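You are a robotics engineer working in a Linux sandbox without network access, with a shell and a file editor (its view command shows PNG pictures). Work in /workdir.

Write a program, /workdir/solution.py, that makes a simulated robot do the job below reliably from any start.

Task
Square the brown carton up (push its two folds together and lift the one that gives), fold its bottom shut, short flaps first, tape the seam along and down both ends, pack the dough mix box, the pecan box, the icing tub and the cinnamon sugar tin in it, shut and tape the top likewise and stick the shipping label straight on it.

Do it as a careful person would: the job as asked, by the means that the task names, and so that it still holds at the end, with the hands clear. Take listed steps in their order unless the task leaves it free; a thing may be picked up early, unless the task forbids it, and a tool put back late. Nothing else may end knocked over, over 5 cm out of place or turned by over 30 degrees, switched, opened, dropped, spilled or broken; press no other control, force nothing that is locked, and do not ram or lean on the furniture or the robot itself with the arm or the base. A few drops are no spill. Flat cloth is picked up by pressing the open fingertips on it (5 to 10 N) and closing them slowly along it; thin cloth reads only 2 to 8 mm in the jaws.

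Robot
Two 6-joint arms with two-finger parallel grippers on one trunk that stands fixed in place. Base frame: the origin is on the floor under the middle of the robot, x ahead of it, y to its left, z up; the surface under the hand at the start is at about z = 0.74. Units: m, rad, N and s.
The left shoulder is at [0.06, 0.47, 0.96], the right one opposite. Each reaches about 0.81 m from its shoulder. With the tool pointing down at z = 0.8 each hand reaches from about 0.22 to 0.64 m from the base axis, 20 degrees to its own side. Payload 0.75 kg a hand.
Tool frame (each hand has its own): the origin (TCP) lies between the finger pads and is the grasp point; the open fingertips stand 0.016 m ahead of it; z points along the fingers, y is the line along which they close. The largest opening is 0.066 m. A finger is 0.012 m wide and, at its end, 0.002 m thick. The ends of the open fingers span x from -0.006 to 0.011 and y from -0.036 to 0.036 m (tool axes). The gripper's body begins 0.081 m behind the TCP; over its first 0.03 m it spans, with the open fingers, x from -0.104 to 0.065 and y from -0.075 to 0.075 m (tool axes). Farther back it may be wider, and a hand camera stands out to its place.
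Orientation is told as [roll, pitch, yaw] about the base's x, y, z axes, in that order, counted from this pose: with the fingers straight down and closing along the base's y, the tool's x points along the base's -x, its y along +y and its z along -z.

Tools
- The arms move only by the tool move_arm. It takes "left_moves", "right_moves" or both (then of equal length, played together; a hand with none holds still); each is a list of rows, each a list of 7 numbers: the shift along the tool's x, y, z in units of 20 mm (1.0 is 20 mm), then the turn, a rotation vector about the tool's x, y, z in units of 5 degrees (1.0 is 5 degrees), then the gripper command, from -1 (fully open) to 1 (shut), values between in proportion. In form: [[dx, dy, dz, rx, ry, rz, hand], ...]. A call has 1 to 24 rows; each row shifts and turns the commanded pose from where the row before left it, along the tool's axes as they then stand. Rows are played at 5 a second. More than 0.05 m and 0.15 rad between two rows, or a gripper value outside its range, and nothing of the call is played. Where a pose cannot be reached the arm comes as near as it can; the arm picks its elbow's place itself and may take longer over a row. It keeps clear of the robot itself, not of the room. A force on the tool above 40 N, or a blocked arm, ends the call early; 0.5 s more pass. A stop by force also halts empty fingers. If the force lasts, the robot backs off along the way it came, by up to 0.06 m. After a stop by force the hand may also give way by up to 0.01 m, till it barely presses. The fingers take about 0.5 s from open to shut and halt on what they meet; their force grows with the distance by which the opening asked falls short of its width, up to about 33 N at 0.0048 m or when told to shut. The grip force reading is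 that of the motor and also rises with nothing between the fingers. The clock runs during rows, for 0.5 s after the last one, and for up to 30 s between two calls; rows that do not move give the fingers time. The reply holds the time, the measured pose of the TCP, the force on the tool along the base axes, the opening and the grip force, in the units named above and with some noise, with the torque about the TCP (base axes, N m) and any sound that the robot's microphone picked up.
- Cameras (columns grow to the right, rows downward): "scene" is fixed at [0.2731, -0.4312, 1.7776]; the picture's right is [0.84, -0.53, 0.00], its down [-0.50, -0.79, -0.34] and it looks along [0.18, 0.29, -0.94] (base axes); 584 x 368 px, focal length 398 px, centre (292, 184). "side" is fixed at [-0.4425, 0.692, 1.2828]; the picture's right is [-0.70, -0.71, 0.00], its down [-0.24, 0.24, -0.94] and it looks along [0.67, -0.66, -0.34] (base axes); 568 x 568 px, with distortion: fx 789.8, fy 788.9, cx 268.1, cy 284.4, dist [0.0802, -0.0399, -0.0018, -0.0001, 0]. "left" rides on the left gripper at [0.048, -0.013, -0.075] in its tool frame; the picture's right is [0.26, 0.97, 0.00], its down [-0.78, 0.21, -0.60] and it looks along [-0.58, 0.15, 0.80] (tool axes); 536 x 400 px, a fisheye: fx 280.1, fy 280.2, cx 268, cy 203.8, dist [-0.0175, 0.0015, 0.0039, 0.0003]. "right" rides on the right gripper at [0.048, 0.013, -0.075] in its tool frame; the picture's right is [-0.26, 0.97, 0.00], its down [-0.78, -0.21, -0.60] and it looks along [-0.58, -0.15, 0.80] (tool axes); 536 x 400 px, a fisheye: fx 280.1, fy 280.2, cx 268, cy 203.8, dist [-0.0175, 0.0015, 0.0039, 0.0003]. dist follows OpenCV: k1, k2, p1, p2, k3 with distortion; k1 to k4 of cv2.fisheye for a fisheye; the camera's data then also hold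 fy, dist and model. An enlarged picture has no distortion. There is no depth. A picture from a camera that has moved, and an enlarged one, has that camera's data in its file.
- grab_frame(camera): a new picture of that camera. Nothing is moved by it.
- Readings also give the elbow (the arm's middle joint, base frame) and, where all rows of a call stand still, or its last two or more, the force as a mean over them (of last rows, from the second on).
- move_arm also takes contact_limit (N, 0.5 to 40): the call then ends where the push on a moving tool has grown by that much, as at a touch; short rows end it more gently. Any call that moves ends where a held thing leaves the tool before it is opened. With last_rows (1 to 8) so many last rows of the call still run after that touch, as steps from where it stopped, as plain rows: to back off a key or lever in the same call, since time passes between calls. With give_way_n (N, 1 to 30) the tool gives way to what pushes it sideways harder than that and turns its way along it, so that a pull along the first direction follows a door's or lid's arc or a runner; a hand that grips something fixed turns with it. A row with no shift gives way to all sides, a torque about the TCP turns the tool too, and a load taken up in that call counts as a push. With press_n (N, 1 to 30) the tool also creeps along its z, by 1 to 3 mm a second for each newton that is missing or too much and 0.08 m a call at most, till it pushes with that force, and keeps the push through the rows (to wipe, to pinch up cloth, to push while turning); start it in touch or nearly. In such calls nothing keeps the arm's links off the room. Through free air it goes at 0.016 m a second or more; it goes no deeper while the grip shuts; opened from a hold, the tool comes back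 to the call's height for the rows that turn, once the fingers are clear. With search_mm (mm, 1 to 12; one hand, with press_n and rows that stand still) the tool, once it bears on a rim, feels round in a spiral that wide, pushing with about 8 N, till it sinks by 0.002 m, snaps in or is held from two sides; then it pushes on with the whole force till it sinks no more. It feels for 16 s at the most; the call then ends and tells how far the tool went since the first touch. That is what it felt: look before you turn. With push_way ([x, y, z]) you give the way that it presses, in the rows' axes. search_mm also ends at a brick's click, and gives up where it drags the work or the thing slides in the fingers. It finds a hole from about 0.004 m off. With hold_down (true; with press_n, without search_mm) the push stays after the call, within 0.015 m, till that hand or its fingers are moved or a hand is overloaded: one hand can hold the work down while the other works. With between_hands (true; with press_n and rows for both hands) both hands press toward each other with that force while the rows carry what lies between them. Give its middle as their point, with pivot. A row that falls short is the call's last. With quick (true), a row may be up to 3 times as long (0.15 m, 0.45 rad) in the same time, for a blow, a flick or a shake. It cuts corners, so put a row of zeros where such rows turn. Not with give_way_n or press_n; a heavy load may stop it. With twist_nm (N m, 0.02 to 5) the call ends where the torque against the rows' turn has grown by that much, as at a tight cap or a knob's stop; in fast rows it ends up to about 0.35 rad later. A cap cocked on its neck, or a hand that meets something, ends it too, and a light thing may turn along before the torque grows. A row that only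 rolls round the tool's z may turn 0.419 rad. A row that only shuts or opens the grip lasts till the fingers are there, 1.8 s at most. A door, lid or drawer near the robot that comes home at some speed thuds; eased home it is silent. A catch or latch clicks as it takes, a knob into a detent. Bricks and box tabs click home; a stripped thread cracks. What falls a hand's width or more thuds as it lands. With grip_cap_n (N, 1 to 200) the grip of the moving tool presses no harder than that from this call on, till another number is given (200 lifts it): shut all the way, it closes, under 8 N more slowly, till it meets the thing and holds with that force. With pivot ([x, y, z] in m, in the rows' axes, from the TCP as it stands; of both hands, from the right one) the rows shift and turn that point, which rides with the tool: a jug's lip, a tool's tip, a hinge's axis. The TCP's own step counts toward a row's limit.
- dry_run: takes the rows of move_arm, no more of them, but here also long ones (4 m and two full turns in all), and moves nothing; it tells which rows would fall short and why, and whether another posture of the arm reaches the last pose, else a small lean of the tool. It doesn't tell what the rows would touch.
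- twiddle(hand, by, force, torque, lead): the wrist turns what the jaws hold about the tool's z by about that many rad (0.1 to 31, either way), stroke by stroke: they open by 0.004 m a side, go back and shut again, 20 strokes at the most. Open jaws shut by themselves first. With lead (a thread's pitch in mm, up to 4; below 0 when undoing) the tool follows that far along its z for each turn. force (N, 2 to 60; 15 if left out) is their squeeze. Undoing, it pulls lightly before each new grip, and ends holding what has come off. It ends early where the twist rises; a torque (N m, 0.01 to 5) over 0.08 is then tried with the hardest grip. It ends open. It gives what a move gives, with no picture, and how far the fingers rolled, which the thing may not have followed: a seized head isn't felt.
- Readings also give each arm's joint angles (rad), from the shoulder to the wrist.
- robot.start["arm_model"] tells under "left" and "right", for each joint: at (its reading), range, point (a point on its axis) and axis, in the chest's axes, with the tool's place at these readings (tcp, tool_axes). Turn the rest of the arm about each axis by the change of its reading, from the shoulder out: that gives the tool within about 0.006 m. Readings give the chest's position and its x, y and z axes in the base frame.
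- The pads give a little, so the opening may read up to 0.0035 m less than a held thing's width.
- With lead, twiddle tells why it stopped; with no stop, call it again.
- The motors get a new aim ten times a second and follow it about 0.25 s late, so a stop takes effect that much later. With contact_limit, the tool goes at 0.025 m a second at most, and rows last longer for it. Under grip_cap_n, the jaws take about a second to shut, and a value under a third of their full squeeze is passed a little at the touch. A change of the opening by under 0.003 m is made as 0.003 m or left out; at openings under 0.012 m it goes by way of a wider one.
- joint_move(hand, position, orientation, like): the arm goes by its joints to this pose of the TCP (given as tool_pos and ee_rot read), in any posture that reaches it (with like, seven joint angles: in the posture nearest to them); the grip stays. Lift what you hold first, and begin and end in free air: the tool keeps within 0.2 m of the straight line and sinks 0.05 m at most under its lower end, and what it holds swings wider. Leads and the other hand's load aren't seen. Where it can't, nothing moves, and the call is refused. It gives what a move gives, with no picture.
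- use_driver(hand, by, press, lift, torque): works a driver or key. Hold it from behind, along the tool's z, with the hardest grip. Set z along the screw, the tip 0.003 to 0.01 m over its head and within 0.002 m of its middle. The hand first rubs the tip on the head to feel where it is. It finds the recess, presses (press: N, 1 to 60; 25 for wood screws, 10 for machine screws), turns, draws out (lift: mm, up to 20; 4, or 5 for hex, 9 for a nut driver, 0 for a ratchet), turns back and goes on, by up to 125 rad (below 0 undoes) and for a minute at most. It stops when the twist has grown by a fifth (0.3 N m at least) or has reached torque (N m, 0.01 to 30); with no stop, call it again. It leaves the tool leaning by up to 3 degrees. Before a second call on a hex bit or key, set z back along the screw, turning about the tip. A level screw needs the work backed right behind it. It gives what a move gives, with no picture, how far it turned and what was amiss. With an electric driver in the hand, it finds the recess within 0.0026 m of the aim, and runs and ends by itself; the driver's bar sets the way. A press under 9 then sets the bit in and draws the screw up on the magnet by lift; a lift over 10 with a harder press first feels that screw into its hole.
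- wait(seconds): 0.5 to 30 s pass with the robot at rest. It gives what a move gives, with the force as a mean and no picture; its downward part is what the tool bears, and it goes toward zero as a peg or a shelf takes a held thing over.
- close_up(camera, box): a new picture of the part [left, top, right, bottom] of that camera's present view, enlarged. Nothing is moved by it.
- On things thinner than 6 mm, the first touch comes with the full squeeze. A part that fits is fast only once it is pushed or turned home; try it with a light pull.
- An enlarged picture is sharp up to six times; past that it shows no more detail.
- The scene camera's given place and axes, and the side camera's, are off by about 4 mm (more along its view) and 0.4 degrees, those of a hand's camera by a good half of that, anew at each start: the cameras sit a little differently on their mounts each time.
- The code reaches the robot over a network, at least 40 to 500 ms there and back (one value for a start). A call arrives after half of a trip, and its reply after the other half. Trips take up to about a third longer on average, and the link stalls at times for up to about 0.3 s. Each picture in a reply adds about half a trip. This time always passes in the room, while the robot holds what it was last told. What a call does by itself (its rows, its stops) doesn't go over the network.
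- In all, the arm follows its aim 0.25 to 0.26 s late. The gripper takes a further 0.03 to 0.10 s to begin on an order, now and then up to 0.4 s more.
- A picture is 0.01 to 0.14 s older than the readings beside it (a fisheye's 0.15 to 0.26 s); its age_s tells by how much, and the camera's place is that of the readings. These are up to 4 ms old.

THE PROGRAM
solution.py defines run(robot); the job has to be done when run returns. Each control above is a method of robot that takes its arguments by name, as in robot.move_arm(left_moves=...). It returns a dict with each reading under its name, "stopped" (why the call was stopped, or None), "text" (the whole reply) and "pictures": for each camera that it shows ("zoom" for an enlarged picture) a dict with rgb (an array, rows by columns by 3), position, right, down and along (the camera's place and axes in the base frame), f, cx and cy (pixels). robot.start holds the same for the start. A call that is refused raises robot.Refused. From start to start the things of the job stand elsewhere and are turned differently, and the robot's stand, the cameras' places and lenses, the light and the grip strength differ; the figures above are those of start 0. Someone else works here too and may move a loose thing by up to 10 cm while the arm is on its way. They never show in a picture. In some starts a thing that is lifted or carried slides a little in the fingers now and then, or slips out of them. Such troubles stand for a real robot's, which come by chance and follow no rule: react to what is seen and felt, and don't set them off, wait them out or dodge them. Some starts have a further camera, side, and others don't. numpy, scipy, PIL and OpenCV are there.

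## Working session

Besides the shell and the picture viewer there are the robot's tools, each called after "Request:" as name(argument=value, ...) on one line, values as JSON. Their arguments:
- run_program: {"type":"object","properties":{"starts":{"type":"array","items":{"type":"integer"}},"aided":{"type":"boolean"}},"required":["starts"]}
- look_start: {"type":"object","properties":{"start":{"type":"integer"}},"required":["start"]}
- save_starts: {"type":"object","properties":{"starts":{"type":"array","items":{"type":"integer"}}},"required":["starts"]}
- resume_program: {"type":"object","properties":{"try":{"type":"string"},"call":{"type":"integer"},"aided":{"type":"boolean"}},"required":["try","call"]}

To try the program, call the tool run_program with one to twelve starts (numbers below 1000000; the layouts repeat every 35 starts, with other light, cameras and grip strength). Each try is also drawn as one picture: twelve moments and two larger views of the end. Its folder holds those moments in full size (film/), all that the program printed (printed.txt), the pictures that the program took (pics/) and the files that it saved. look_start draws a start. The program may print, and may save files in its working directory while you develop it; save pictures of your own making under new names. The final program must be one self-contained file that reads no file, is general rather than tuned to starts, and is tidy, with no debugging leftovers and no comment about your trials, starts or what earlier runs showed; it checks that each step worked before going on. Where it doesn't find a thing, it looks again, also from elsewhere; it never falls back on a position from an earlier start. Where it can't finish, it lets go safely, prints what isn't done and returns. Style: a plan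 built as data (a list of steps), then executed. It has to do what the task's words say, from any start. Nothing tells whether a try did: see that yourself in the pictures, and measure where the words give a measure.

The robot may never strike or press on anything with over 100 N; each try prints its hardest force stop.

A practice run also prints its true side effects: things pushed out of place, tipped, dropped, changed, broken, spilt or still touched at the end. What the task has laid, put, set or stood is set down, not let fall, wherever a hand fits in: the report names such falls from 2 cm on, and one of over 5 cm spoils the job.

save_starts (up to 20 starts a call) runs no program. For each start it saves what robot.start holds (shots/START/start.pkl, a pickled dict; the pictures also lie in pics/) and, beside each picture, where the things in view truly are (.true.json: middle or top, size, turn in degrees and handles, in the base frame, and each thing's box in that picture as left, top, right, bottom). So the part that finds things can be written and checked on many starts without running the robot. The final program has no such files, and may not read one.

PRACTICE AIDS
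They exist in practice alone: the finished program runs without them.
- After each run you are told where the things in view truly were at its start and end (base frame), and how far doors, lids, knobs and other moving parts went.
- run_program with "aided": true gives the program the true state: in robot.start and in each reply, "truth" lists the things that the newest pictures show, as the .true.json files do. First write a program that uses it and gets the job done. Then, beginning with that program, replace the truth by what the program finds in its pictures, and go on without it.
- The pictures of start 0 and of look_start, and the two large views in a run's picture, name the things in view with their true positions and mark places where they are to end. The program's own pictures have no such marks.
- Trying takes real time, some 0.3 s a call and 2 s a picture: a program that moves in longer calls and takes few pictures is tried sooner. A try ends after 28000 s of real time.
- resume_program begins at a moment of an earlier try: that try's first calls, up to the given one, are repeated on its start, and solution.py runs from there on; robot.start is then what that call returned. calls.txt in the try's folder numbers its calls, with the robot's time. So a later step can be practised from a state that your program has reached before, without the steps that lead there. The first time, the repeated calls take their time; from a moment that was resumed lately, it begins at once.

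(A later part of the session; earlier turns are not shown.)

```bash
cd /workdir; sed -n 1,420p src/f_steps.py
```

```text
# The angle opened, the left hand's lean, the part of the carton's shift that is done, the push and the right hand's press.
UNFOLDING = np.array([(14, 24, 0, 21, -1), (24, 34, 0.2, 17, -1), (36, 45, 0.6, 13, -1), (48, 55, 0.9, 10, -1),
                      (60, 55, 1, 8, 2), (75, 55, 1, 5, 6), (90, 55, 1, 5, 13), (104, 55, 1, 5, 20)])
ATTEMPTS = 4
GAPING, FACING = 9, 48
GUN_WEIGHT, GUN_DROOP, GUN_ASIDE = 4, 4, 0.007
PADS = vec(0.004, 0, 0.009)
GUN_GRIP, GUN_ROLLER, GUN_SLANT = vec(-0.040, -0.017, -0.002), vec(0.142, -0.051, 0), 60
LABEL_GRIP, LABEL_ACROSS = vec(-0.069, 0, 0.077), -0.041
LABEL_PITCHES, LABEL_DROOP = (25, 30, 35, 40, 45), 11
BESIDE = dict(ignore=('carton', 'table'), gap=0.01)
LAYING = dict(ignore=('flaps',), touch=('carton',), gap=0.005)
GUN_BALLS = np.array([(11, 8, 0, 29), (62, 8, 0, 29), (36, 34, 0, 29), (36, -18, 0, 29), (100, -28, 0, 26),
                      (136, -43, 0, 24), (-90, -17, 0, 17), (-138, -17, 0, 17)]) / 1000


def unfolding(angle):
    return [np.interp(angle, UNFOLDING[:, 0], column) for column in UNFOLDING.T[1:]]


def shifted(sleeve, shifts, angle):
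    """Where the carton is at an angle, if it is shifted to the right once while it is low and once while it is high."""
    return sleeve.slid(-(unfolding(angle)[1] * shifts[0] + np.interp(angle, (55, 95), (0, shifts[1]))) * sleeve.u)


def outer_tip(hand):
    """The fingertip of an open hand that is the farther from the other hand, in the tool's frame."""
    return TIP + vec(0, hand.side * 0.033, 0)


def tip(hand):
    return hand.p + hand.R @ outer_tip(hand)


def pad(hand, sleeve, point, lean, force=0, down=0, yaw=0):
    """The pose in which an open hand's outer fingertip is at a point beside the lying carton, and pushes toward it."""
    R = turn(UP, yaw) @ frame(leaning(hand.side * sleeve.u, lean), y=sleeve.u)
    return holding(point, R, OPEN, -hand.side * force * sleeve.u - down * UP, outer_tip(hand))


def gun_grasp(slant):
    """The tool's axes in the tape gun's, for fingers that slant toward the roller."""
    return frame(vec(np.sin(slant * DEG), 0, -np.cos(slant * DEG)), x=vec(1, 0, 0))


def label_grasp(skew, side, pitch):
    """The tool's axes in a level frame whose x runs along the label, away from its held end."""
    return turn(vec(0, 1, 0), pitch) @ frame(heading(skew), y=side * UP)


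class Job:
    """The steps of the job."""

    def __init__(self, robot):
        self.arms = Mover(robot)
        self.left, self.right = self.arms.hands
        self.eyes = Eyes(self.arms)
        self.room, self.park = self.arms.room, self.eyes.park
        self.attempt, self.place, self.floor, self.across = 0, None, {}, 0
        self.box, self.expected, self.seen, self.holding_shut = None, [], False, False
        self.held, self.gun_place, self.taped, self.label_hold = {}, None, False, None

    def carry_out(self, steps):
        """Do the steps of one stage; after a mishap, draw back and begin the stage anew. Returns the last mishap, if all fails."""
        for self.attempt in range(ATTEMPTS):
            try:
                if self.attempt:
                    self.withdraw()
                for action, *arguments in steps:
                    action(self, *arguments)
                return None
            except (Unfinished, self.arms.robot.Refused) as error:
                mishap = error
                failed(error)
        return mishap

    def free_hands(self):
        return [self.right] if self.holding_shut else self.arms.hands

    def withdraw(self):
        """Stop pushing, let go of the carton, and draw the hands back and up, except one that keeps the flaps shut."""
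        arms, self.seen = self.arms, False
        arms.play({hand: [Pose(hand.p, hand.R, hand.goal.grip)] * 2 for hand in self.free_hands()})
        for hand in self.free_hands():
            if hand.weight and hand.width < 0.012:
                hand.carry()
            if hand.p[2] > 1.08:
                continue
            if not len(hand.load) and hand.goal.grip > jaw(0.02):
                arms.grip(hand, jaw(hand.width + 0.018), grip_cap_n=200)
            ends = [hand.goal.but(0.09 * unit(UP - back * hand.R[:, 2])) for back in ((0, 1) if hand.weight else (1, 3, 0))]
            arms.go(hand, max(ends, key=lambda end: min(0.1, hand.chain.nearest(end.p, end.R, hand.q)[1])), step=0.01)

    def move(self, *arguments, **options):
        self.seen = False
        stopped = self.arms.move(*arguments, **options)
        if stopped:
            raise Unfinished('a move was stopped: ' + stopped)

    def go(self, hand, way, **options):
        self.move(**{hand.name: way}, **options)

    def model(self, box, angles=()):
        """Put the carton into the room, with what is known of its flaps."""
        if angles:
            box.angles.update(angles)
        self.box, self.room['carton'], self.room['flaps'] = box, box.walls(), box.flaps()
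        return box

    def look(self, *hands):
        """See how the carton lies or stands, unless nothing has been done since the last look."""
        if not self.seen:
            self.model(self.eyes.carton(hands or self.free_hands(), self.box, *self.expected))
            self.seen, self.expected = True, []
        return self.box

    def approach(self, plan):
        """Take up the first poses of the planned ways; plan anew till a look from there finds the carton unmoved."""
        for last in (False, False, True):
            self.look()
            ways = plan()
            note('approach', *ways)
            self.arms.enter(*ways)
            if last or not ways or self.eyes.carton((), self.box).near(self.box):
                return ways
            self.seen = False

    def survey(self):
        self.eyes.survey()
        foot, facing = self.eyes.places[FLAT.name]
        self.box = Sleeve(foot + 0.085 * heading(facing + 90), facing, 2)
        self.place = max(0.39, self.box.c[0] - 0.08), -0.184

    def on_fold(self, sleeve, across, angle, lean=20, force=0, down=0):
        """The right hand's pose at the fold that rises: its tip in the crease, or under it if the carton gaped already."""
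        under = 0.018 * (sleeve.angle > GAPING)
        along, up = folds(angle)[2] + under * vec(min(0.36, 1 / np.tan(angle * DEG)), -1)
        return pad(self.right, sleeve, sleeve.at(along, up + 0.004 + self.floor[self.right], across), lean, force, down)

    def firmest(self, sleeve, across):
        """The hardest push that both arms can exert on the outer folds."""
        return min(hand.most(point, sleeve.u) for hand, point in zip(self.arms.hands, sleeve.outer_folds(across)))

    def backstop(self, across, sleeve, shifts, first, yaw):
        """The left hand's way: down beside the left fold, and along with it while it leans away from the rising wall."""
        def pose(sleeve, angle, up=0, force=0):
            lean = max(first, unfolding(angle)[0] * (angle > GAPING))
            inward, rise = 0.066 * heading(lean)[:2] * (np.cos(yaw * DEG), 1)
            held_off = max(0, inward - (rise - 0.002) / np.tan(angle * DEG) + 0.004 / np.sin(angle * DEG)) * (angle > GAPING)
            return pad(self.left, sleeve, sleeve.at(0.12 + held_off, up + self.floor[self.left], across), lean, min(force, most), 0, yaw)

        now, most = max(2, sleeve.angle), self.firmest(sleeve, across)
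        return ([pose(sleeve, now, up).but(out * sleeve.u) for out, up in ((0.012, 0.09), (0.012, 0.01), (0.008, 0))]
                + [pose(sleeve, now, -0.001, force) for force in (4, unfolding(now)[2])]
                + [pose(shifted(sleeve, shifts, g), g, np.interp(g, (14, 24, 48, 60), (0, 0.0035, 0.0035, 0.006)), force)
                   for g, _, _, force, _ in UNFOLDING if g > now])

    def lifter(self, across, sleeve, shifts, first):
        """The right hand's way: down beside the right fold, and up along its arc."""
        def pose(force=0):
            return self.on_fold(sleeve, across, now, first if now <= GAPING else 20, min(force, most))

        now, most = sleeve.angle if sleeve.angle > GAPING else (1, 1.7, 0.4)[self.attempt % 3], self.firmest(sleeve, across)
        return ([pose().but(up * UP - out * sleeve.u) for out, up in ((0.012, 0.08), (0.012, 0.004), (0.009, 0))]
                + [pose(4), pose(unfolding(now)[2])]
                + [self.on_fold(shifted(sleeve, shifts, g), across, g, first if g < 20 else 20, min(force, most), down)
                   for g, _, _, force, down in UNFOLDING if g > now])

    def openings(self, sleeve):
        """The merit of the best ways to open a lying carton, shifted clear of the feeder as it rises, and these ways."""
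        arms, best = self.arms, (-np.inf, None)
        feeder = np.concatenate([block.corners() for block in self.room[FEEDER.name]])
        needed = max([0, sleeve.c[1] + 0.08] + [0.13 + p[2] - p @ sleeve.u for p in feeder - sleeve.c if abs(p @ sleeve.v) < 0.15])
        for cost, across, middle, more in sorted((cost + 4 * middle + 0.04 * max(0, 21 - self.firmest(sleeve, across)) ** 2, across, middle, more)
                                                 for cost, across, middle, more in choices((0, -0.025, 0.025), (0, 0.03, 0.06, 0.09), (0, 0.04))):
            if best[0] > 3.3 - 1.5 * cost:
                break
            shared = across, sleeve, (middle, max(0, needed - middle) + more)
            rights = arms.ways(self.right, self.lifter, [(c, *shared, lean) for c, lean in choices((20, 12, 5))], **BESIDE)
            options = [(c + yaw / 60, *shared, lean, yaw) for c, lean, yaw in choices((24, 34, 16, 45, 8, 55), (0, 15, 30))]
            lefts = rights and arms.ways(self.left, self.backstop, options, **BESIDE)
            if lefts and lefts[0].merit + rights[0].merit - cost > best[0]:
                best = lefts[0].merit + rights[0].merit - cost, (lefts[0], rights[0])
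        return best

    def flank(self, hand, track, across, lean, yaw):
        """A hand's way down beside an outer fold of the flat carton, along with it through a track, and up again."""
        def pose(sleeve, out=0, up=0, force=0):
            fold = sleeve.outer_folds(across)[int(hand is self.right)] + (0.004 - 0.003 * hand.side + self.floor[hand]) * UP
            return pad(hand, sleeve, fold + hand.side * out * sleeve.u + up * UP, lean, force, 0, yaw)

        return ([pose(track[0], 0.014, 0.085), pose(track[0], 0.014, 0.006), pose(track[0], 0.009)]
                + [pose(sleeve, force=4) for sleeve in track] + [pose(track[-1], 0.014, 0.002), pose(track[-1], 0.014, 0.085)])

    def slidings(self):
        """Ways that slide and turn the flat carton to where it opens better; none if it lies well as it is."""
        box, best = self.box, (self.openings(self.box)[0] + 0.3, ())
        room = min(0.012, self.clearance(box.walls()) - 0.002)
        for cost, facing, nearer, aside in sorted(choices((4, 9, -1), (0.03, 0.06, 0), (0, -0.02, 0.02, -0.04, 0.04))):
            if best[0] > 3.2 - cost:
                break
            track = [box.slid(part * vec(-nearer, aside, 0), part * (facing - box.facing)) for part in np.linspace(0, 1, 6)]
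            if (self.firmest(track[-1], 0) < 18 or track[-1].outer_folds(-0.07)[:, 0].min() < self.eyes.edge
                    or min(self.clearance(sleeve.walls()) for sleeve in track) < room):
                continue
            ways = [self.arms.ways(hand, self.flank, [
                (cost + 0.3 * (abs(across) > 0.05), hand, track, across, *rest) for cost, across, *rest in choices(
                    (0, -0.025, -0.1, 0.1), (20, 14, 30, 45), hand.side * vec(0, 20, -20, 40))
                if box.outer_folds(across)[int(hand is self.right), 0] > self.eyes.edge + 0.025], **BESIDE) for hand in self.arms.hands]
            if all(ways):
                merit = self.openings(track[-1])[0] - cost + 0.3 * (ways[0][0].merit + ways[1][0].merit - 4)
                best = max(best, (merit, (ways[0][0], ways[1][0])), key=lambda entry: entry[0])
        return best[1]

    def feel_table(self, ways, hands):
        """Lower both hands beside the folds, and learn at what readings some of them meet the table."""
        self.move(*(way.poses[1] for way in ways), step=0.015)
        self.arms.settle(*self.arms.hands)
        for hand in hands:
            self.floor[hand] = np.inf
            while tip(hand)[2] - TABLE < self.floor[hand] - 0.001 and self.floor[hand] > -0.02:
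                self.floor[hand] = tip(hand)[2] - TABLE
                self.arms.feel(hand, -UP, 0.024)
                log('   floor', hand.name, '%.1f' % (1000 * (tip(hand)[2] - TABLE)))
            if not -0.02 < self.floor[hand] < 0.008:
                raise Unfinished('the table is not felt beside the carton')

    def line_up(self):
        """Bring the flat carton to where both arms can push its folds firmly."""
        for _ in range(3):
            self.floor = dict.fromkeys(self.arms.hands, 0)
            ways = self.look().angle <= GAPING and self.approach(self.slidings)
            if not ways:
                return
            self.feel_table(ways, self.arms.hands)
            paths = [self.flank(*way.option) for way in ways]
            self.move(*(path[2] for path in paths), step=0.005)
            self.move(*(path[3:-2] for path in paths), step=0.005, spin=1.5)
            see('slid', None)
            self.move(*(path[-2:] for path in paths), step=0.01)
            self.expected, self.box = [self.box], ways[0].option[1][-1]

    def unfold(self):
        """Push the two outer folds together, and lift the one that gives till the carton is past square."""
        def plan():
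            found = self.openings(self.box)[1]
            if not found:
                raise Unfinished('there is no room for the hands at the folds')
            return found

        arms, left, right = self.arms, self.left, self.right
        self.floor = dict.fromkeys(arms.hands, 0)
        ways = self.approach(plan)
        flat = self.box.angle <= GAPING
        self.feel_table(ways, arms.hands[:1 + flat])
        paths = self.backstop(*ways[0].option), self.lifter(*ways[1].option)
        self.move(*(path[2] for path in paths), step=0.005)
        arms.settle(right, within=0.001)
        self.move(*(path[3:5] for path in paths), step=0.003)
        self.across, span = ways[0].option[0], np.linalg.norm(tip(left) - tip(right))
        see('pushed', 'scene', self.box.middle(), 0.3)
        for k in range(5, len(paths[0])):
            self.move(*(path[k] for path in paths), step=0.004 if k < 8 else 0.006, spin=1.5)
            if k in (6, 9): see('k%d %.4f' % (k, np.linalg.norm(tip(left) - tip(right)) - span), None)
            if flat and k == 6 and np.linalg.norm(tip(left) - tip(right)) > span - 0.004:
                self.move(*([pose.but(push=path[3].push) for pose in path[6:2:-1]] for path in paths), step=0.005)
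                raise Unfinished('the fold does not give')
        self.box = self.box.slid((right.p - self.on_fold(self.box, self.across, UNFOLDING[-1, 0]).p) @ self.box.u * self.box.u)
        self.room['carton'] = Sleeve(self.box.c, self.box.facing, UNFOLDING[-1, 0]).walls()

    def overbend(self):
        """Bend the opened carton further and hold it there, so that it springs back to square."""
        left, right, u = self.left, self.right, self.box.u

        def pose(angle, down=0, force=0):
            return self.on_fold(self.box, self.across, angle, force=force, down=down)

        self.go(right, pose(UNFOLDING[-1, 0], 28, 2), step=0.004)
        self.go(left, left.goal.but(0.04 * u + 0.1 * UP, push=NO_PUSH), step=0.012)
        self.park(left)
        self.go(right, [pose(angle, down, 2) for angle, down in ((112, 20), (120, 14), (128, 10), (135, 10))], step=0.005)
        self.arms.wait(10 + 5 * min(self.attempt, 2))
        see('held', None)
        self.go(right, [pose(angle, 4) for angle in (125, 112, 100)] + [pose(90)], step=0.008)
        self.go(right, [pose(90).but(0.025 * UP - 0.01 * u), pose(90).but(0.07 * UP - 0.02 * u)], step=0.008)
        if not 84 < self.look().angle < 100:
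            raise Unfinished('the carton is not square')

    def stand_up(self):
        """Take the lying carton by its uppermost near flap, and stand it on its far end at its place."""
        arms, hand = self.arms, self.right
        if isinstance(self.look(), Carton):
            return
        goal = Carton((*self.place, TABLE + WALL + self.box.beyond), FACING)

        def path(skew, side, aside, first, last):
            def pose(point, pitch, swung, grip):
                R = turn(UP, swung) @ turn(u, pitch) @ frame(turn(UP, skew) @ v, y=-side * UP)
                return holding(point, R, grip)

            sleeve = self.box
            u, v, (along, up) = sleeve.u, sleeve.v, folds(sleeve.angle)[2:].mean(0)
            edge, end = sleeve.at(along + aside, up + 0.004, -0.098), goal.at(aside, HALF_WIDE, FLAP / 2)
            poses = [pose(edge - 0.06 * v + 0.09 * UP, first, 0, OPEN), pose(edge - 0.055 * v + 0.02 * UP, first, 0, OPEN),
                     pose(edge, first, 0, OPEN), pose(edge + 0.004 * v + 0.02 * UP, first, 0, SHUT)]
            for part, back, height, tilt, pitch, swung in ((0.15, 0, 0.235, 0.3, 42, 0), (0.3, 0, 0.26, 0.6, 60, 0),
                                                           (0.45, 0, 0.265, 0.8, 80, 0.1), (0.8, 0.07, 0.235, 1, last + 6, 0.7)):
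                point = vec(*(edge + (end - edge) * part)[:2], TABLE + height + tilt * sleeve.beyond) - back * goal.v
                poses.append(pose(point, pitch, swung * (FACING - sleeve.facing), SHUT))
            foot = vec(*goal.at(aside, -HALF_WIDE)[:2], TABLE)
            poses += [pose(foot + turn(goal.u, -tilt) @ (end - foot) + up * UP, last + 0.3 * tilt, FACING - sleeve.facing, SHUT)
                      for tilt, up in ((20, 0.012), (14, 0.002), (7, 0.002), (0, 0.008))]
            clear = poses[-1].but(0.048 * UP, grip=OPEN)
            return poses + [clear, clear.but(0.03 * UP - 0.05 * goal.v)]

        options = choices((15, 25, 5, -10, 35), (1, -1), (-0.01, -0.04, 0.03), (25, 35), (91, 87, 83, 79))
        way, = self.approach(lambda: [arms.choose(hand, path, options, ignore=('carton',))])
        self.expected = [goal]
        self.park(self.left)
        arms.settle(hand, within=0.003)
        self.go(hand, way.poses[1:3], step=0.015)
        self.go(hand, way.poses[3], step=0.005)
        arms.grip(hand, SHUT)
        see('pinch', None)
        self.go(hand, way.poses[4:-2], step=0.012, spin=4)
        see('carried')
        arms.feel(hand, -UP, 0.025)
        see('down', None)
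        arms.grip(hand, OPEN)
        self.go(hand, way.poses[-2:], step=0.015)
        self.look_for(goal)

    def look_for(self, goal):
        """Check that the carton has been stood up or laid down as meant."""
        self.expected = [self.box]
        self.model(goal)
        if type(self.look()) is not type(goal):
            raise Unfinished('the carton has not turned over')

    def clamping(self, track, squeeze, options):
        """Ways for two fingertips that take the carton by its end walls, and lead it through places and axes."""
        def fingertip(end):
            def path(lean, away, roll):
                toward = turn(UP, away) @ vec(0, end, 0)
                R = frame(leaning(toward, lean), x=-UP) @ turn(UP, -end * roll)

                def pose(middle, axes, out, push=0):
                    u = end * axes[:, 1]
                    return holding(middle + (HALF_LONG + out) * u, axes @ R, SHUT, -push * u)

                return ([pose(*track[0], 0.05).but(0.04 * UP), pose(*track[0], 0.025), pose(*track[0], 0)]
                        + [pose(*stop, 0, squeeze) for stop in track]
                        + [pose(*track[-1], 0.02), pose(*track[-1], 0.05).but(0.04 * UP)])
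            return path

        return [self.arms.choose(hand, fingertip(hand.side), options, ignore=('carton', 'flaps')) for hand in self.arms.hands]

    def clamp(self, plan, goal):
        ways = self.approach(plan)
        self.expected = [goal()]
        self.move(*(way.poses[1] for way in ways))
        self.arms.settle(*self.arms.hands)
        self.move(*(way.poses[2:4] for way in ways), step=0.008)
        see('touch', None)
        self.move(*(way.poses[3:-2] for way in ways), step=0.006, spin=3)
        see('led', None)
        self.move(*(way.poses[-2:] for way in ways), step=0.008)
        self.look_for(goal())

    def sliding(self, box, goal):
        track = [(box.c + (goal.c - box.c) * t - 0.025 * UP, turn(UP, box.facing + (goal.facing - box.facing) * t))
                 for t in np.linspace(0, 1, 5)]
        return self.clamping(track, 5, choices((40, 32, 50), (0, -20, 20, -40), (0, 180)))

    def tipping(self, box):
        lever = vec(-HALF_WIDE - 0.048, 0, WALL + FLAP - 0.03)

        def stop(angle):
            R = turn(vec(0, 1, 0), angle)
            ahead = max(0, ((R - turn(vec(0, 1, 0), 50)) @ lever)[0])
            middle = box.at(0, -0.048 + ahead, TABLE - box.c[2] + (R @ lever)[2] + 0.003 * (angle > 0))
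            return middle, box.R @ turn(vec(0, 1, 0), min(angle, 48))

        return self.clamping([stop(angle) for angle in np.linspace(0, 90, 10)], 12,
                             [(0.01 * abs(away), 97, away, roll) for away in (0, -10, 10) for roll in range(-180, 180, 15)])

    def clearance(self, blocks):
        """How far some blocks keep from the feeder, the gun and the board."""
        corners = np.concatenate([block.corners() for block in blocks])
        points = ((corners[:, None] + corners) / 2).reshape(-1, 3)
        return min(block.distance(points).min() for name in (FEEDER.name, GUN.name, 'board') for block in self.room[name])

    def swivel(self):
        """Slide and turn the carton to where both hands reach its ends with level fingers."""
        goals = [Carton(vec(*self.place, self.look().c[2]) + (0.01, aside, 0), 6, self.box.angles.values()) for aside in (0, -0.025, -0.05)]
        goal = max(goals, key=lambda goal: min(0.025, self.clearance(goal.walls() + goal.tipped().walls())))
        log('   goal', goal.c, self.clearance(goal.walls() + goal.tipped().walls()))
        self.clamp(lambda: self.sliding(self.box, goal), lambda: goal)

    def tip_over(self):
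        """Lay the carton on its far wall, with its open top toward the robot."""
        if isinstance(self.look(), Carton):
            self.clamp(lambda: self.tipping(self.box), lambda: self.box.tipped())

    def fold_short(self):
        """Fold both short flaps in, and wedge the right hand's fingers between their edges to keep them down."""
        arms, left, right, angles = self.arms, self.left, self.right, np.linspace(0, 97, 9)

        def two_tips(lean):
            box = self.box
            R = frame(leaning(box.u, lean), x=box.u)
            ready = holding(box.on(LEFT, min(0, box.angles[LEFT]), 0.066, 0.03), R, OPEN)
            poses = [holding(box.on(LEFT, a, 0.066), R, OPEN) for a in angles]
            return [ready.but(0.03 * UP + 0.01 * box.u), ready] + poses + [poses[-1].but(0.09 * box.u + 0.05 * UP)]

        def one_pad(lean, tilt):
            box = self.box
            R = frame(turn(box.u, -tilt) @ leaning(-box.u, lean), x=-box.v)
```

```bash
cd /workdir; sed -n 420,930p src/f_steps.py | cut -c1-200 | head -c 29000
```

```text
            R = frame(turn(box.u, -tilt) @ leaning(-box.u, lean), x=-box.v)
            pad = TIP + vec(0, 0.033 * np.sign(-box.u @ R[:, 1]), 0)
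            ready = holding(box.on(RIGHT, min(0, box.angles[RIGHT]), 0.07, 0.02), R, OPEN, offset=pad)
            poses = [holding(box.on(RIGHT, a, 0.07), R, OPEN, offset=pad) for a in angles]
            wedge = holding(box.at(0, -0.005, -0.024), R, OPEN)
            return [ready.but(0.045 * UP), ready] + poses + [wedge.but(0.012 * UP), wedge, wedge.but(-0.14 * R[:, 2])]

        def plan():
            rules = dict(ignore=('flaps',), touch=('carton',))
            return (arms.choose(right, one_pad, choices((8, 14), (12, 18, 6, 24)), **rules),
                    arms.choose(left, two_tips, choices((58, 52, 65, 72)), **rules))

        wedger, pusher = self.approach(plan)
        self.move(pusher.poses[1], wedger.poses[1], step=0.015)
        arms.settle(left, right, within=0.003)
        self.move(pusher.poses[2:11], wedger.poses[2:11], step=0.01)
        see('shorts')
        self.go(right, wedger.poses[11:13], step=0.005)
        self.go(left, pusher.poses[11], step=0.015)
        see('wedged')
        self.model(self.box, {LEFT: 95, RIGHT: 95})

    def fold_long(self):
        """Fold both long flaps over the short ones, and keep them shut with the left hand's two fingertips."""
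        arms, left, right = self.arms, self.left, self.right
        box = self.model(self.look(left), {LEFT: 95, RIGHT: 95})
        u, v = box.u, box.v

        def pinch(lean, side):
            def pose(angle, back, grip):
                hinge, along, _ = box.flap(FAR, angle)
                z = -along * np.cos(lean * DEG) - u * np.sin(lean * DEG)
                return holding(hinge + 0.038 * along + 0.072 * u - back * z, frame(z, x=-side * u), grip)

            now = box.angles[FAR]
            return ([pose(now, 0.09, jaw(0.05)), pose(now, 0, jaw(0.05))]
                    + [pose(a, 0, SHUT) for a in (*np.linspace(now, 64, 5)[1:], 52, 40)] + [pose(40, 0.09, jaw(0.03))])

        def finger(lean, away):
            def pose(angle, along=0.07, off=0.003):
                return holding(box.on(NEAR, angle, 0.062, off) + along * u, R, SHUT)

            toward, now = heading(box.facing + away), min(0, box.angles[NEAR])
            R = frame(leaning(toward, lean), x=toward)
            return ([pose(now, off=0.03).but(0.05 * UP), pose(now, off=0.03)] + [pose(a) for a in (now, 15, 30, 45, 60, 75, 88)]
                    + [pose(88, -0.04), pose(90, -0.04, 0.08)])

        rules = dict(ignore=('flaps',), touch=('carton',), gap=0.01)
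        bender = arms.choose(left, pinch, choices((52, 58, 46, 64, 70), (1, -1)), **rules)
        closer = arms.choose(right, finger, choices((35, 28, 45), (210, 230, 190)), **rules)
        note('S3', bender, closer)
        arms.enter(bender)
        arms.settle(left, within=0.003)
        self.go(left, bender.poses[1], step=0.015)
        arms.grip(left, SHUT)
        see('pinch')
        self.go(left, bender.poses[2:6], spin=4)
        see('bent')
        arms.grip(right, SHUT)
        self.go(right, right.goal.but(-0.14 * right.goal.R[:, 2]), step=0.012)
        self.model(box, {FAR: 60})
        arms.enter(closer)
        self.go(right, closer.poses[1], step=0.015)
        self.move([bender.poses[k].but(push=-force * v) for k, force in zip((5, 5, 5, 5, 6, 7, 7), (0, 3, 4, 3, 1.5, 0, 0))],
                  closer.poses[2:9], step=0.01, spin=4)
        see('near')
        self.go(right, closer.poses[9], step=0.015)
        self.go(right, closer.poses[9].but(-0.006 * UP, push=-12 * UP), step=0.005)
        arms.grip(left, jaw(0.03))
        self.go(left, bender.poses[8], step=0.015)
        self.model(box, {NEAR: 90, FAR: 35})
        see('released')
        self.hold_shut(0.035)
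        self.go(right, [closer.poses[9], closer.poses[10]], step=0.015)
        self.holding_shut = True
        see('held')

    def hold_shut(self, aside):
        """Press both long flaps down with the left hand's two fingertips, coming from the side of one that stands up."""
        box, left = self.box, self.left

        def straddle(lean, along):
            R = frame(leaning(box.u, lean), x=box.u)
            return [holding(box.at(along, part * aside, up), R, OPEN)
                    for part, up in ((1, 0.095), (0.9, 0.055), (0.35, 0.038), (0, 0.02), (0, 0.002))]

        way = self.arms.choose(left, straddle, choices((50, 56, 44), (0.045, 0.06)), ignore=('flaps',), touch=('carton',), gap=0.01)
        self.arms.enter(way)
        self.go(left, way.poses[1:], step=0.01)
        self.go(left, way.poses[-1].but(-0.008 * UP, push=-14 * UP), step=0.005)
        self.model(box, dict.fromkeys(SIDES, 90))

    def splay(self):
        """Bend both long flaps outward: the right hand pinches the near one, and the left pushes the far one against it."""
        arms, left, right, angles = self.arms, self.left, self.right, (-12, -24, -36, -46, -54, -40, -25)

        def one_tip(lean, away, side):
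            def pose(angle, off=-0.004, force=0):
                return holding(box.on(FAR, angle, 0.064, off) + 0.04 * box.u, R, SHUT, force * box.flap(FAR, angle)[2])

            box = self.box
            toward = heading(box.facing + 90 + away)
            R = frame(leaning(toward, lean), x=side * toward)
            return ([pose(0, -0.035).but(0.06 * UP), pose(0, -0.035), pose(0, -0.012)]
                    + [pose(a, force=min(7, -0.3 * a) * (k < 5)) for k, a in enumerate(angles)] + [pose(-10).but(0.07 * UP)])

        def pinch(side, lean):
            def pose(angle, back, grip):
                hinge, along, _ = box.flap(NEAR, angle)
                z = -along * np.cos(lean * DEG) + box.u * np.sin(lean * DEG)
                return holding(hinge + 0.045 * along + 0.04 * box.u - back * z, frame(z, x=side * box.u), grip)

            box, now = self.box, self.box.angles[NEAR]
            return ([pose(now, 0.09, jaw(0.05)), pose(now, 0.05, jaw(0.05)), pose(now, 0, jaw(0.05))]
                    + [pose(min(a, now), 0, SHUT) for a in angles] + [pose(-25, 0.09, jaw(0.03))])

        def plan():
            rules = dict(touch=('carton', 'flaps'), gap=0.01)
            return arms.pair(arms.ways(left, one_tip, choices((45, 52, 60), (0, 15, 30), (1, -1)), **rules),
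                             arms.ways(right, pinch, choices((1, -1), (10, 20, 0, 30)), **rules))

        ways = self.approach(plan)
        self.move(*(way.poses[1:3] for way in ways), step=0.012)
        arms.grip(right, SHUT)
        see('in')
        self.move(*(way.poses[3:8] for way in ways), step=0.006, spin=3)
        see('wide')
        self.move(*(way.poses[8:10] for way in ways), step=0.01)
        arms.grip(right, jaw(0.03))
        self.move(*(way.poses[10] for way in ways), step=0.015)
        self.model(self.box, {FAR: -25, NEAR: -25})
        box = self.look()
        if max(box.angles[FAR], box.angles[NEAR]) > -12:
            raise Unfinished('the long flaps do not stay spread')

    def reach_for(self, hand, thing, plan):
        """Hover over a thing and look again, till it is still where it was seen last. Returns the way down to it."""
        way, moved = plan(*self.eyes.places[thing.name]), np.inf
        for _ in range(5):
            self.arms.enter(way)
            if moved < 0.012:
                self.arms.settle(hand, within=0.003)
                return way
            before = self.eyes.places[thing.name][0]
            foot, facing = self.eyes.again(thing, hand)
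            way, moved = plan(foot, facing), np.linalg.norm(foot - before)
            if moved > 0.004: log('   MOVED', thing.name, foot - before)
        raise Unfinished('the %s does not stay in its place' % thing.name)

    def check_grip(self, hand, thing, width):
        if not -0.008 < hand.width - width < 0.005:
            raise Unfinished('the %s is not in the %s hand' % (thing.name, hand.name))

    def pick(self, hand, good, leans):
        """Take one of the goods from where it stands."""
        arms, height = self.arms, good.size[2] - 0.02
        if hand.weight:
            return

        def grasp(lean):
            return frame(leaning(vec(1, 0, 0), lean), x=vec(1, 0, 0))

        def plan(foot, facing):
            def path(lean, yaw):
                down = holding(foot + height * UP, turn(UP, facing + yaw) @ grasp(lean), OPEN)
                return [down.but(-0.08 * down.R[:, 2]), down.but(-0.03 * down.R[:, 2]), down, down.but(0.09 * UP, grip=SHUT)]

            yaws = range(0, 360, 30 if good.round else 180)
            return arms.choose(hand, path, [(0.06 * k, lean, yaw) for k, lean in enumerate(leans) for yaw in yaws],
                               touch=(good.name,), ignore=('carton',) if isinstance(self.box, Sleeve) else (), gap=0.01)

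        way = self.reach_for(hand, good, plan)
        self.go(hand, way.poses[1], step=0.012)
        arms.settle(hand)
        self.go(hand, way.poses[2], step=0.008)
        arms.play({hand: [hand.goal.but(grip=SHUT)] * 7}, grip_cap_n=20)
        self.check_grip(hand, good, good.size[1])
        del self.room[good.name]
        R = grasp(way.option[0])
        self.held[hand] = good, R
        sole = TIP - height * UP @ R
        spots = [vec(x, 0, z) for x in np.linspace(-0.5, 0.5, 3) * (good.size[0] - good.size[1]) for z in (0.026, good.size[2] - 0.024)]
        hand.carry(np.array([(*(sole + spot @ R), good.size[1] / 2) for spot in spots]), good.weight, sole)
        self.go(hand, way.poses[3], step=0.012)
        self.check_grip(hand, good, good.size[1])

    def put(self, way, good):
        """Go down a way with one of the goods till it stands, let go, and go back up."""
        arms, hand = self.arms, way.hand
        arms.settle(hand, within=0.003)
        self.go(hand, way.poses[1:], step=0.01)
        self.check_grip(hand, good, good.size[1])
        if arms.feel(hand, -UP, 0.04) is None:
            raise Unfinished('the %s finds nothing to stand on' % good.name)
        hand.carry()
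        arms.grip(hand, jaw(good.size[1] + 0.012), grip_cap_n=200)
        self.go(hand, [pose.but(grip=hand.goal.grip) for pose in way.poses[-2::-1]], step=0.015)
        arms.grip(hand, OPEN)

    def set_aside(self, hand):
        """Stand what a hand holds on its waiting place on the deck."""
        good, grasp = self.held[hand]

        def path(yaw):
            down = holding(good.waiting + 0.012 * UP, turn(UP, yaw) @ grasp, SHUT, offset=hand.point)
            return [down.but(0.09 * UP), down.but(0.04 * UP), down]

        way = self.arms.choose(hand, path, [(0, yaw) for yaw in range(0, 360, 30)], touch=('stand',), width=good.size[1])
        self.arms.enter(way)
        self.put(way, good)
        self.eyes.note(good, good.waiting, way.option[0])

    def relay(self, good):
        """Bring one of the goods out of the carton's way, and within the right hand's reach."""
        if self.eyes.places[good.name][0][2] != DECK:
            self.pick(self.left, good, (15, -15, 25, -25, 35, -35, 45, -45))
            self.set_aside(self.left)

    def pack(self, good):
        """Set one of the goods into its quarter of the carton, tilted so that the hand keeps to the middle."""
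        hand, (along, across) = self.right, good.berth
        self.park(self.left)
        self.pick(hand, good, (-12,))
        grasp = self.held[hand][1]

        def path(tilt):
            def pose(part, height):
                R = turn(box.u, -np.sign(across) * tilt * part) @ turn(UP, box.facing + 90 * np.sign(along)) @ grasp
                return holding(box.at(along * (0.6 + 0.4 * part), across * part, height - WALL), R, SHUT, offset=hand.point)

            box = self.box
            return [pose(0.3, WALL + FLAP + 0.03), pose(0.5, 0.14), pose(1, 0.09), pose(1, 0.026)]

        def plan():
            return [self.arms.choose(hand, path, choices((12, 15, 9)), touch=('carton',), gap=0.005, width=good.size[1])]

        self.seen = not self.attempt
        self.put(*self.approach(plan), good)
        see('packed', 'scene')

    def take_gun(self):
        """Lift the tape gun by its handle, and keep in mind where it belongs."""
        def plan(foot, facing):
            def path(skew, roll, slant):
                R = turn(UP, facing + skew) @ turn(vec(1, 0, 0), roll) @ gun_grasp(slant)
                down = holding(foot + turn(UP, facing) @ GUN_GRIP + 0.029 * UP, R, jaw(0.05), offset=PADS)
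                return [down.but(0.09 * UP, grip=OPEN), down.but(0.05 * UP), down, down.but(0.04 * UP, grip=SHUT),
                        down.but(0.16 * UP, grip=SHUT)]

            return self.arms.choose(hand, path, choices((0, -7, 7, -14, 14), (0, -6, 6), (15, 5)), touch=('table', GUN.name), gap=0.01)

        hand, grasp = self.right, gun_grasp(GUN_SLANT)
        way = self.reach_for(hand, GUN, plan)
        note('gun', way)
        self.gun_place = self.gun_place or (*self.eyes.places[GUN.name], way)
        self.go(hand, way.poses[1:3], step=0.01)
        self.arms.settle(hand)
        self.arms.play({hand: [hand.goal.but(grip=SHUT)] * 6}, grip_cap_n=200)
        self.check_grip(hand, GUN, 0.023)
        self.go(hand, way.poses[3:], step=0.012)
        del self.room[GUN.name]
        self.held[hand] = GUN, grasp
        hand.carry(np.column_stack([(GUN_BALLS[:, :3] - GUN_GRIP) @ grasp + PADS, GUN_BALLS[:, 3]]), GUN_WEIGHT,
                   (GUN_ROLLER - GUN_GRIP) @ grasp + PADS)

    def fetch_gun(self):
        """Take the tape gun, and let it swing in the fingers till it hangs against its stop."""
        arms, hand = self.arms, self.right
        if self.taped or hand.weight:
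            return
        self.take_gun()
        self.go(hand, hand.goal.but(0.14 * UP, R=hand.goal.R @ turn(vec(0, 1, 0), 35)))
        arms.play({hand: [hand.goal] * 10}, grip_cap_n=14)
        arms.grip(hand, SHUT, grip_cap_n=200)
        self.check_grip(hand, GUN, 0.023)
        see('gun', P=hand.p)

    def tape(self):
        """Hold the long flaps shut, and run the gun up one end, along the seam and down the other end."""
        arms, left, right = self.arms, self.left, self.right
        if self.taped:
            return
        if not self.holding_shut:
            self.look()
            self.hold_shut(0)
            self.holding_shut = True
        box = self.box
        u, v, end, shift = box.u, box.v, HALF_LONG + 0.014, GUN_ASIDE * box.v
        idle, asides = [], [0.011, -0.022, 0.033, -0.044, 0.022]

        def fingertip(lean, away):
            toward = heading(box.facing + away)
            R = frame(leaning(toward, lean), x=toward)
            return [holding(box.at(0.06, 0.064, up), R, SHUT) for up in (0.04, -0.002)]

        def roller(along, up, tilt, push=NO_PUSH):
            R = turn(u, -GUN_DROOP) @ frame(-v, x=turn(v, tilt) @ -UP) @ gun_grasp(GUN_SLANT)
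            return holding(box.at(along, 0, up) + shift, R, SHUT, push, right.point)

        def on_top(along):
            return along, 0.014, np.interp(along, (-end, -0.04, 0.08), (first, middle, -30))

        def stroke(*tilts):
            nonlocal first, middle, last
            first, middle, last = tilts
            return ([roller(-end - 0.005, 0.028, first), roller(-end - 0.025, 0.01, first), roller(-end - 0.025, -0.038, first),
                     roller(-end + 0.02, -0.038, first)] + [roller(*on_top(a)) for a in np.linspace(-0.11, end + 0.015, 7)]
                    + [roller(end, 0, last), roller(end - 0.02, -0.045, last), roller(end + 0.03, -0.045, last + 15),
                       roller(end + 0.06, 0.05, last + 25)])

        def press(station, push, follow=0.8):
            """Press the roller on at a station, and let the track follow the surface. Tells whether tape was drawn."""
            arms.heard = ''
            self.go(right, roller(*station, push), step=0.006, spin=3)
            shift[:] -= follow * unit(push) * (unit(push) @ right.lag()) if follow else 0
            drawn = arms.heard.count('rip')
            tell('%.3f %.3f' % station[:2])
            return drawn

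        def lay(stations, push, enough=np.inf):
            """Roll along stations; where no tape is drawn for a while, go back and try beside the track."""
            while stations:
                idle.append(stations.pop(0))
                if press(idle[-1], push):
                    idle[:-1], enough = [], enough - 1
                elif len(idle) > 3 and enough > 0:
                    if not asides:
                        raise Unfinished('the tape does not stick')
                    self.go(right, right.goal.but(-0.008 * unit(push), push=NO_PUSH), step=0.006)
                    shift[:] += asides.pop(0) * v
                    self.go(right, roller(*idle[0]).but(-0.008 * unit(push)), step=0.01)
                    stations[:0], idle[:] = idle, []

        first = middle = last = 0
        rules = dict(ignore=('flaps', 'carton'))
        bracer = arms.choose(left, fingertip, choices((48, 42, 55), (45, 55, 35, 65)), gap=0.005, **rules)
        runner = arms.choose(right, stroke, choices((-4, -12), (-15, -22), (-70, -62)), width=0.022, **rules)
        note('tape', bracer, runner)
        stroke(*runner.option)
        arms.enter(runner)
        self.go(right, runner.poses[0])
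        arms.settle(right)
        self.go(right, runner.poses[1:3], step=0.015)
        self.go(left, left.goal.but(push=-50 * UP - 2 * u))
        reached = arms.feel(right, u, 0.06)
        if reached is None:
            raise Unfinished('the roller does not meet the carton')
        shift += u * (reached - 0.025)
        lay([(-end, -0.038, first)] * 4, 9.5 * u, 1)
        idle.clear()
        lay([(-end, up, first) for up in (-0.029, -0.02, -0.01, 0)], 9.5 * u, 1)
        press((-end + 0.004, 0.018, first), 4 * u, 0)
        press((-end + 0.016, 0.019, first), NO_PUSH, 0)
        press(on_top(-0.12), -22 * UP)
        idle.clear()
        lay([on_top(along) for along in np.arange(-0.12, -0.03, 0.014)], -22 * UP)
        self.holding_shut = False
        self.go(left, left.goal.but(0.05 * UP, push=NO_PUSH), step=0.015)
        arms.grip(left, SHUT)
        self.go(left, bracer.poses, step=0.015)
        lay([on_top(along) for along in np.arange(-0.022, 0.07, 0.014)], -22 * UP)
        self.go(left, left.goal.but(push=-50 * UP + 2 * u))
        for along in np.arange(0.07, 0.17, 0.006):
            press(on_top(along), -22 * UP, 0)
            if right.lag()[2] > 0.005:
                break
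            shift[2] -= 0.5 * right.lag()[2]
        drawn = sum(press((along, up, tilt), push, 0) for up, tilt, push in (
            (0.008, -40, -10 * UP - 2 * u), (0.004, -50, -4 * UP - 4 * u), (0.002, -60, -7 * u)))
        drawn += sum(press((along, 0.002, last), -9.5 * u) for _ in range(2))
        idle.clear()
        lay([(along, up, last) for up in (0.002, -0.008, -0.018, -0.026)], -9.5 * u, 2 - drawn)
        self.taped = True
        self.go(right, [roller(along + out, up, tilt) for out, up, tilt in (
            (0.02, -0.026, last), (0.04, -0.026, -50), (0.06, -0.02, -45), (0.07, 0.09, -45))], step=0.012)
        self.go(left, bracer.poses[0].but(0.05 * UP), step=0.015)
        tell('off')
        self.park(left)

    def return_gun(self):
        """Lay the tape gun back where it was taken from."""
        def back():
            foot, facing = self.eyes.again(GUN, hand)
            return np.linalg.norm(foot - self.gun_place[0]) < 0.035 and heading(facing) @ heading(self.gun_place[1]) > 0.92

        arms, hand = self.arms, self.right
        if not self.gun_place:
            return
        if not hand.weight and not back():
            self.take_gun()
        if hand.weight:
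            way = self.gun_place[2]
            arms.travel(hand, way.q[4])
            self.go(hand, way.poses[3], step=0.01)
            arms.go(hand, way.poses[2].but(0.003 * UP, grip=SHUT), step=0.005)
            hand.carry()
            arms.grip(hand, jaw(0.05))
            self.go(hand, way.poses[1::-1], step=0.01)
            if not back():
                raise Unfinished('the tape gun does not lie in its place')
        log('   gun back', self.eyes.places[GUN.name][0] - self.gun_place[0], self.eyes.places[GUN.name][1] - self.gun_place[1])
        self.gun_place = None

    def check_tape(self):
        self.taped = False
        if not self.eyes.taped(self.look()):
            raise Unfinished('the seam is not taped all along')

    def fetch_label(self):
        """Pinch the label's free end with the left hand, and peel it off the feeder."""
        arms, hand = self.arms, self.left

        def plan(foot, facing):
            def path(skew, side, pitch):
                back, rise = -heading(facing), 0.024 * np.sin(pitch * DEG)
                at = holding(foot + turn(UP, facing) @ LABEL_GRIP, turn(UP, facing) @ label_grasp(skew, side, pitch), jaw(0.03))
                return ([at.but(0.06 * UP - 0.05 * at.R[:, 2], grip=OPEN), at.but(0.02 * back), at, at.but(rise * UP, grip=SHUT)]
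                        + [at.but(up * UP + out * back, grip=SHUT) for up, out in ((0.03, 0), (0.055, 0.02), (0.1, 0.04), (0.16, 0.04))])

            return arms.choose(hand, path, options, touch=(FEEDER.name,), gap=0.01)

        if len(hand.load):
            return
        self.look()
        layings = arms.ways(hand, self.laying, choices((0, 12, -12, 24, -24, -36, -48), (1, -1), LABEL_PITCHES), **LAYING)
        holds = {way.option[:2]: way.merit for way in reversed(layings)}
        options = [(cost - merit, *hold, pitch) for hold, merit in holds.items() for cost, pitch in choices((20, 30, 40))]
        self.park(self.right)
        way = self.reach_for(hand, FEEDER, plan)
        note('label', way)
        for pose in way.poses[1:3]:
            self.go(hand, pose, step=0.008)
            arms.settle(hand)
        arms.play({hand: [way.poses[3]] * 4})
        see('pinched', 'scene', hand.p, 0.12)
        hold = self.label_hold = way.option[:2]
        hand.carry(np.array([(*(TIP + vec(ahead, 0, -0.3 * ahead) @ label_grasp(*hold, 0)), 0.04) for ahead in (0.03, 0.07)]))
        self.go(hand, way.poses[4:], step=0.005)
        self.seen = True

    def laying(self, skew, side, pitch, turned=0, shift=0):
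        """The left hand's way with the label: down on an arc round its far end, and back out."""
        R = turn(UP, self.box.facing - 90 + turned) @ label_grasp(skew, side, pitch)
        arc = [0.1 * heading(angle)[:2] + (-0.057, 0.003) for angle in np.linspace(pitch + LABEL_DROOP, 10, 4)]
        track = [arc[0] + (0, 0.075), arc[0] + (0, 0.028), *arc, (0.093, 0.02), (0.103, 0.08)]
        return [holding(self.box.at(along, LABEL_ACROSS, up) + shift, R, SHUT) for along, up in track]

    def lay_label(self):
        """Line the label up over the near flap, lower its far end onto it, lay the rest down, and slip the finger out."""
        arms, hand = self.arms, self.left
        options = [(cost, *self.label_hold, pitch) for cost, pitch in choices(LABEL_PITCHES)]
        way, = self.approach(lambda: [arms.choose(hand, self.laying, options, **LAYING)])
        box, turned, shift = self.box, 0, np.zeros(3)
        meant = way.poses[1].p + way.poses[1].R @ TIP - 0.014 * leaning(box.u, 90 - way.option[2])
        for _ in range(4):
            poses = self.laying(*way.option, turned, shift)
            self.go(hand, poses[1], step=0.01)
            arms.settle(hand)
            found = self.eyes.label(meant, box.facing - 90, way.option[2] + LABEL_DROOP)
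            if found is None:
                hand.carry()
                raise Unfinished('the label is not in the hand')
            off, askew = meant - found[0], box.facing - 90 - found[1]
            if abs(askew) < 1.5 and np.linalg.norm(off) < 0.003:
                break
            turned, shift = turned + askew, shift + off
        self.go(hand, poses[2:-2], step=0.005)
        see('laid', 'scene', box.c, 0.16)
        self.eyes.labelled = True
        hand.carry()
        arms.grip(hand, jaw(0.012))
        self.go(hand, poses[-2].but(grip=hand.goal.grip), step=0.004)
        self.go(hand, poses[-1].but(grip=hand.goal.grip))

    def smooth_label(self):
        """Press the label on from end to end, and check that it is straight."""
        arms, hand = self.arms, self.right

        def path(lean, side):
            box = self.box
            R = frame(leaning(-box.u, lean), x=side * box.u)
            return [holding(box.at(along, LABEL_ACROSS, up), R, jaw(0.04)) for along, up in (
                (-0.038, 0.08), (-0.038, 0.016), (0, 0.016), (0.038, 0.016), (0.038, 0.08))]

        way, = self.approach(lambda: [arms.choose(hand, path, choices((15, 25, 5, 35), (1, -1)), touch=('carton', 'flaps'))])
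        for pose in way.poses[1:4]:
            self.go(hand, pose, step=0.01)
            arms.settle(hand, within=0.003)
            if arms.feel(hand, -UP, 0.026) is None:
                raise Unfinished('the label is not felt')
            self.go(hand, [hand.goal.but(push=-10 * UP)] * 5)
            see('pressed', None)
            self.go(hand, pose, step=0.01)
        self.go(hand, way.poses[4])
        self.park(*arms.hands)
        found = self.eyes.label(self.box.at(0.057, LABEL_ACROSS, 0.005), self.box.facing - 90, 0)
        if found is None or abs(found[1] + 90 - self.box.facing) > 6:
            raise Unfinished('the label does not lie straight on the carton')

    def let_go(self):
        """Put down whatever the hands still hold, open them and take them away."""
        self.holding_shut = False
        self.withdraw()
        for hand in self.arms.hands:
            if hand.weight and self.held[hand][0] is GUN:
                self.return_gun()
            elif hand.weight:
                self.set_aside(hand)
            hand.carry()
            self.arms.grip(hand, OPEN)
            self.park(hand)
```

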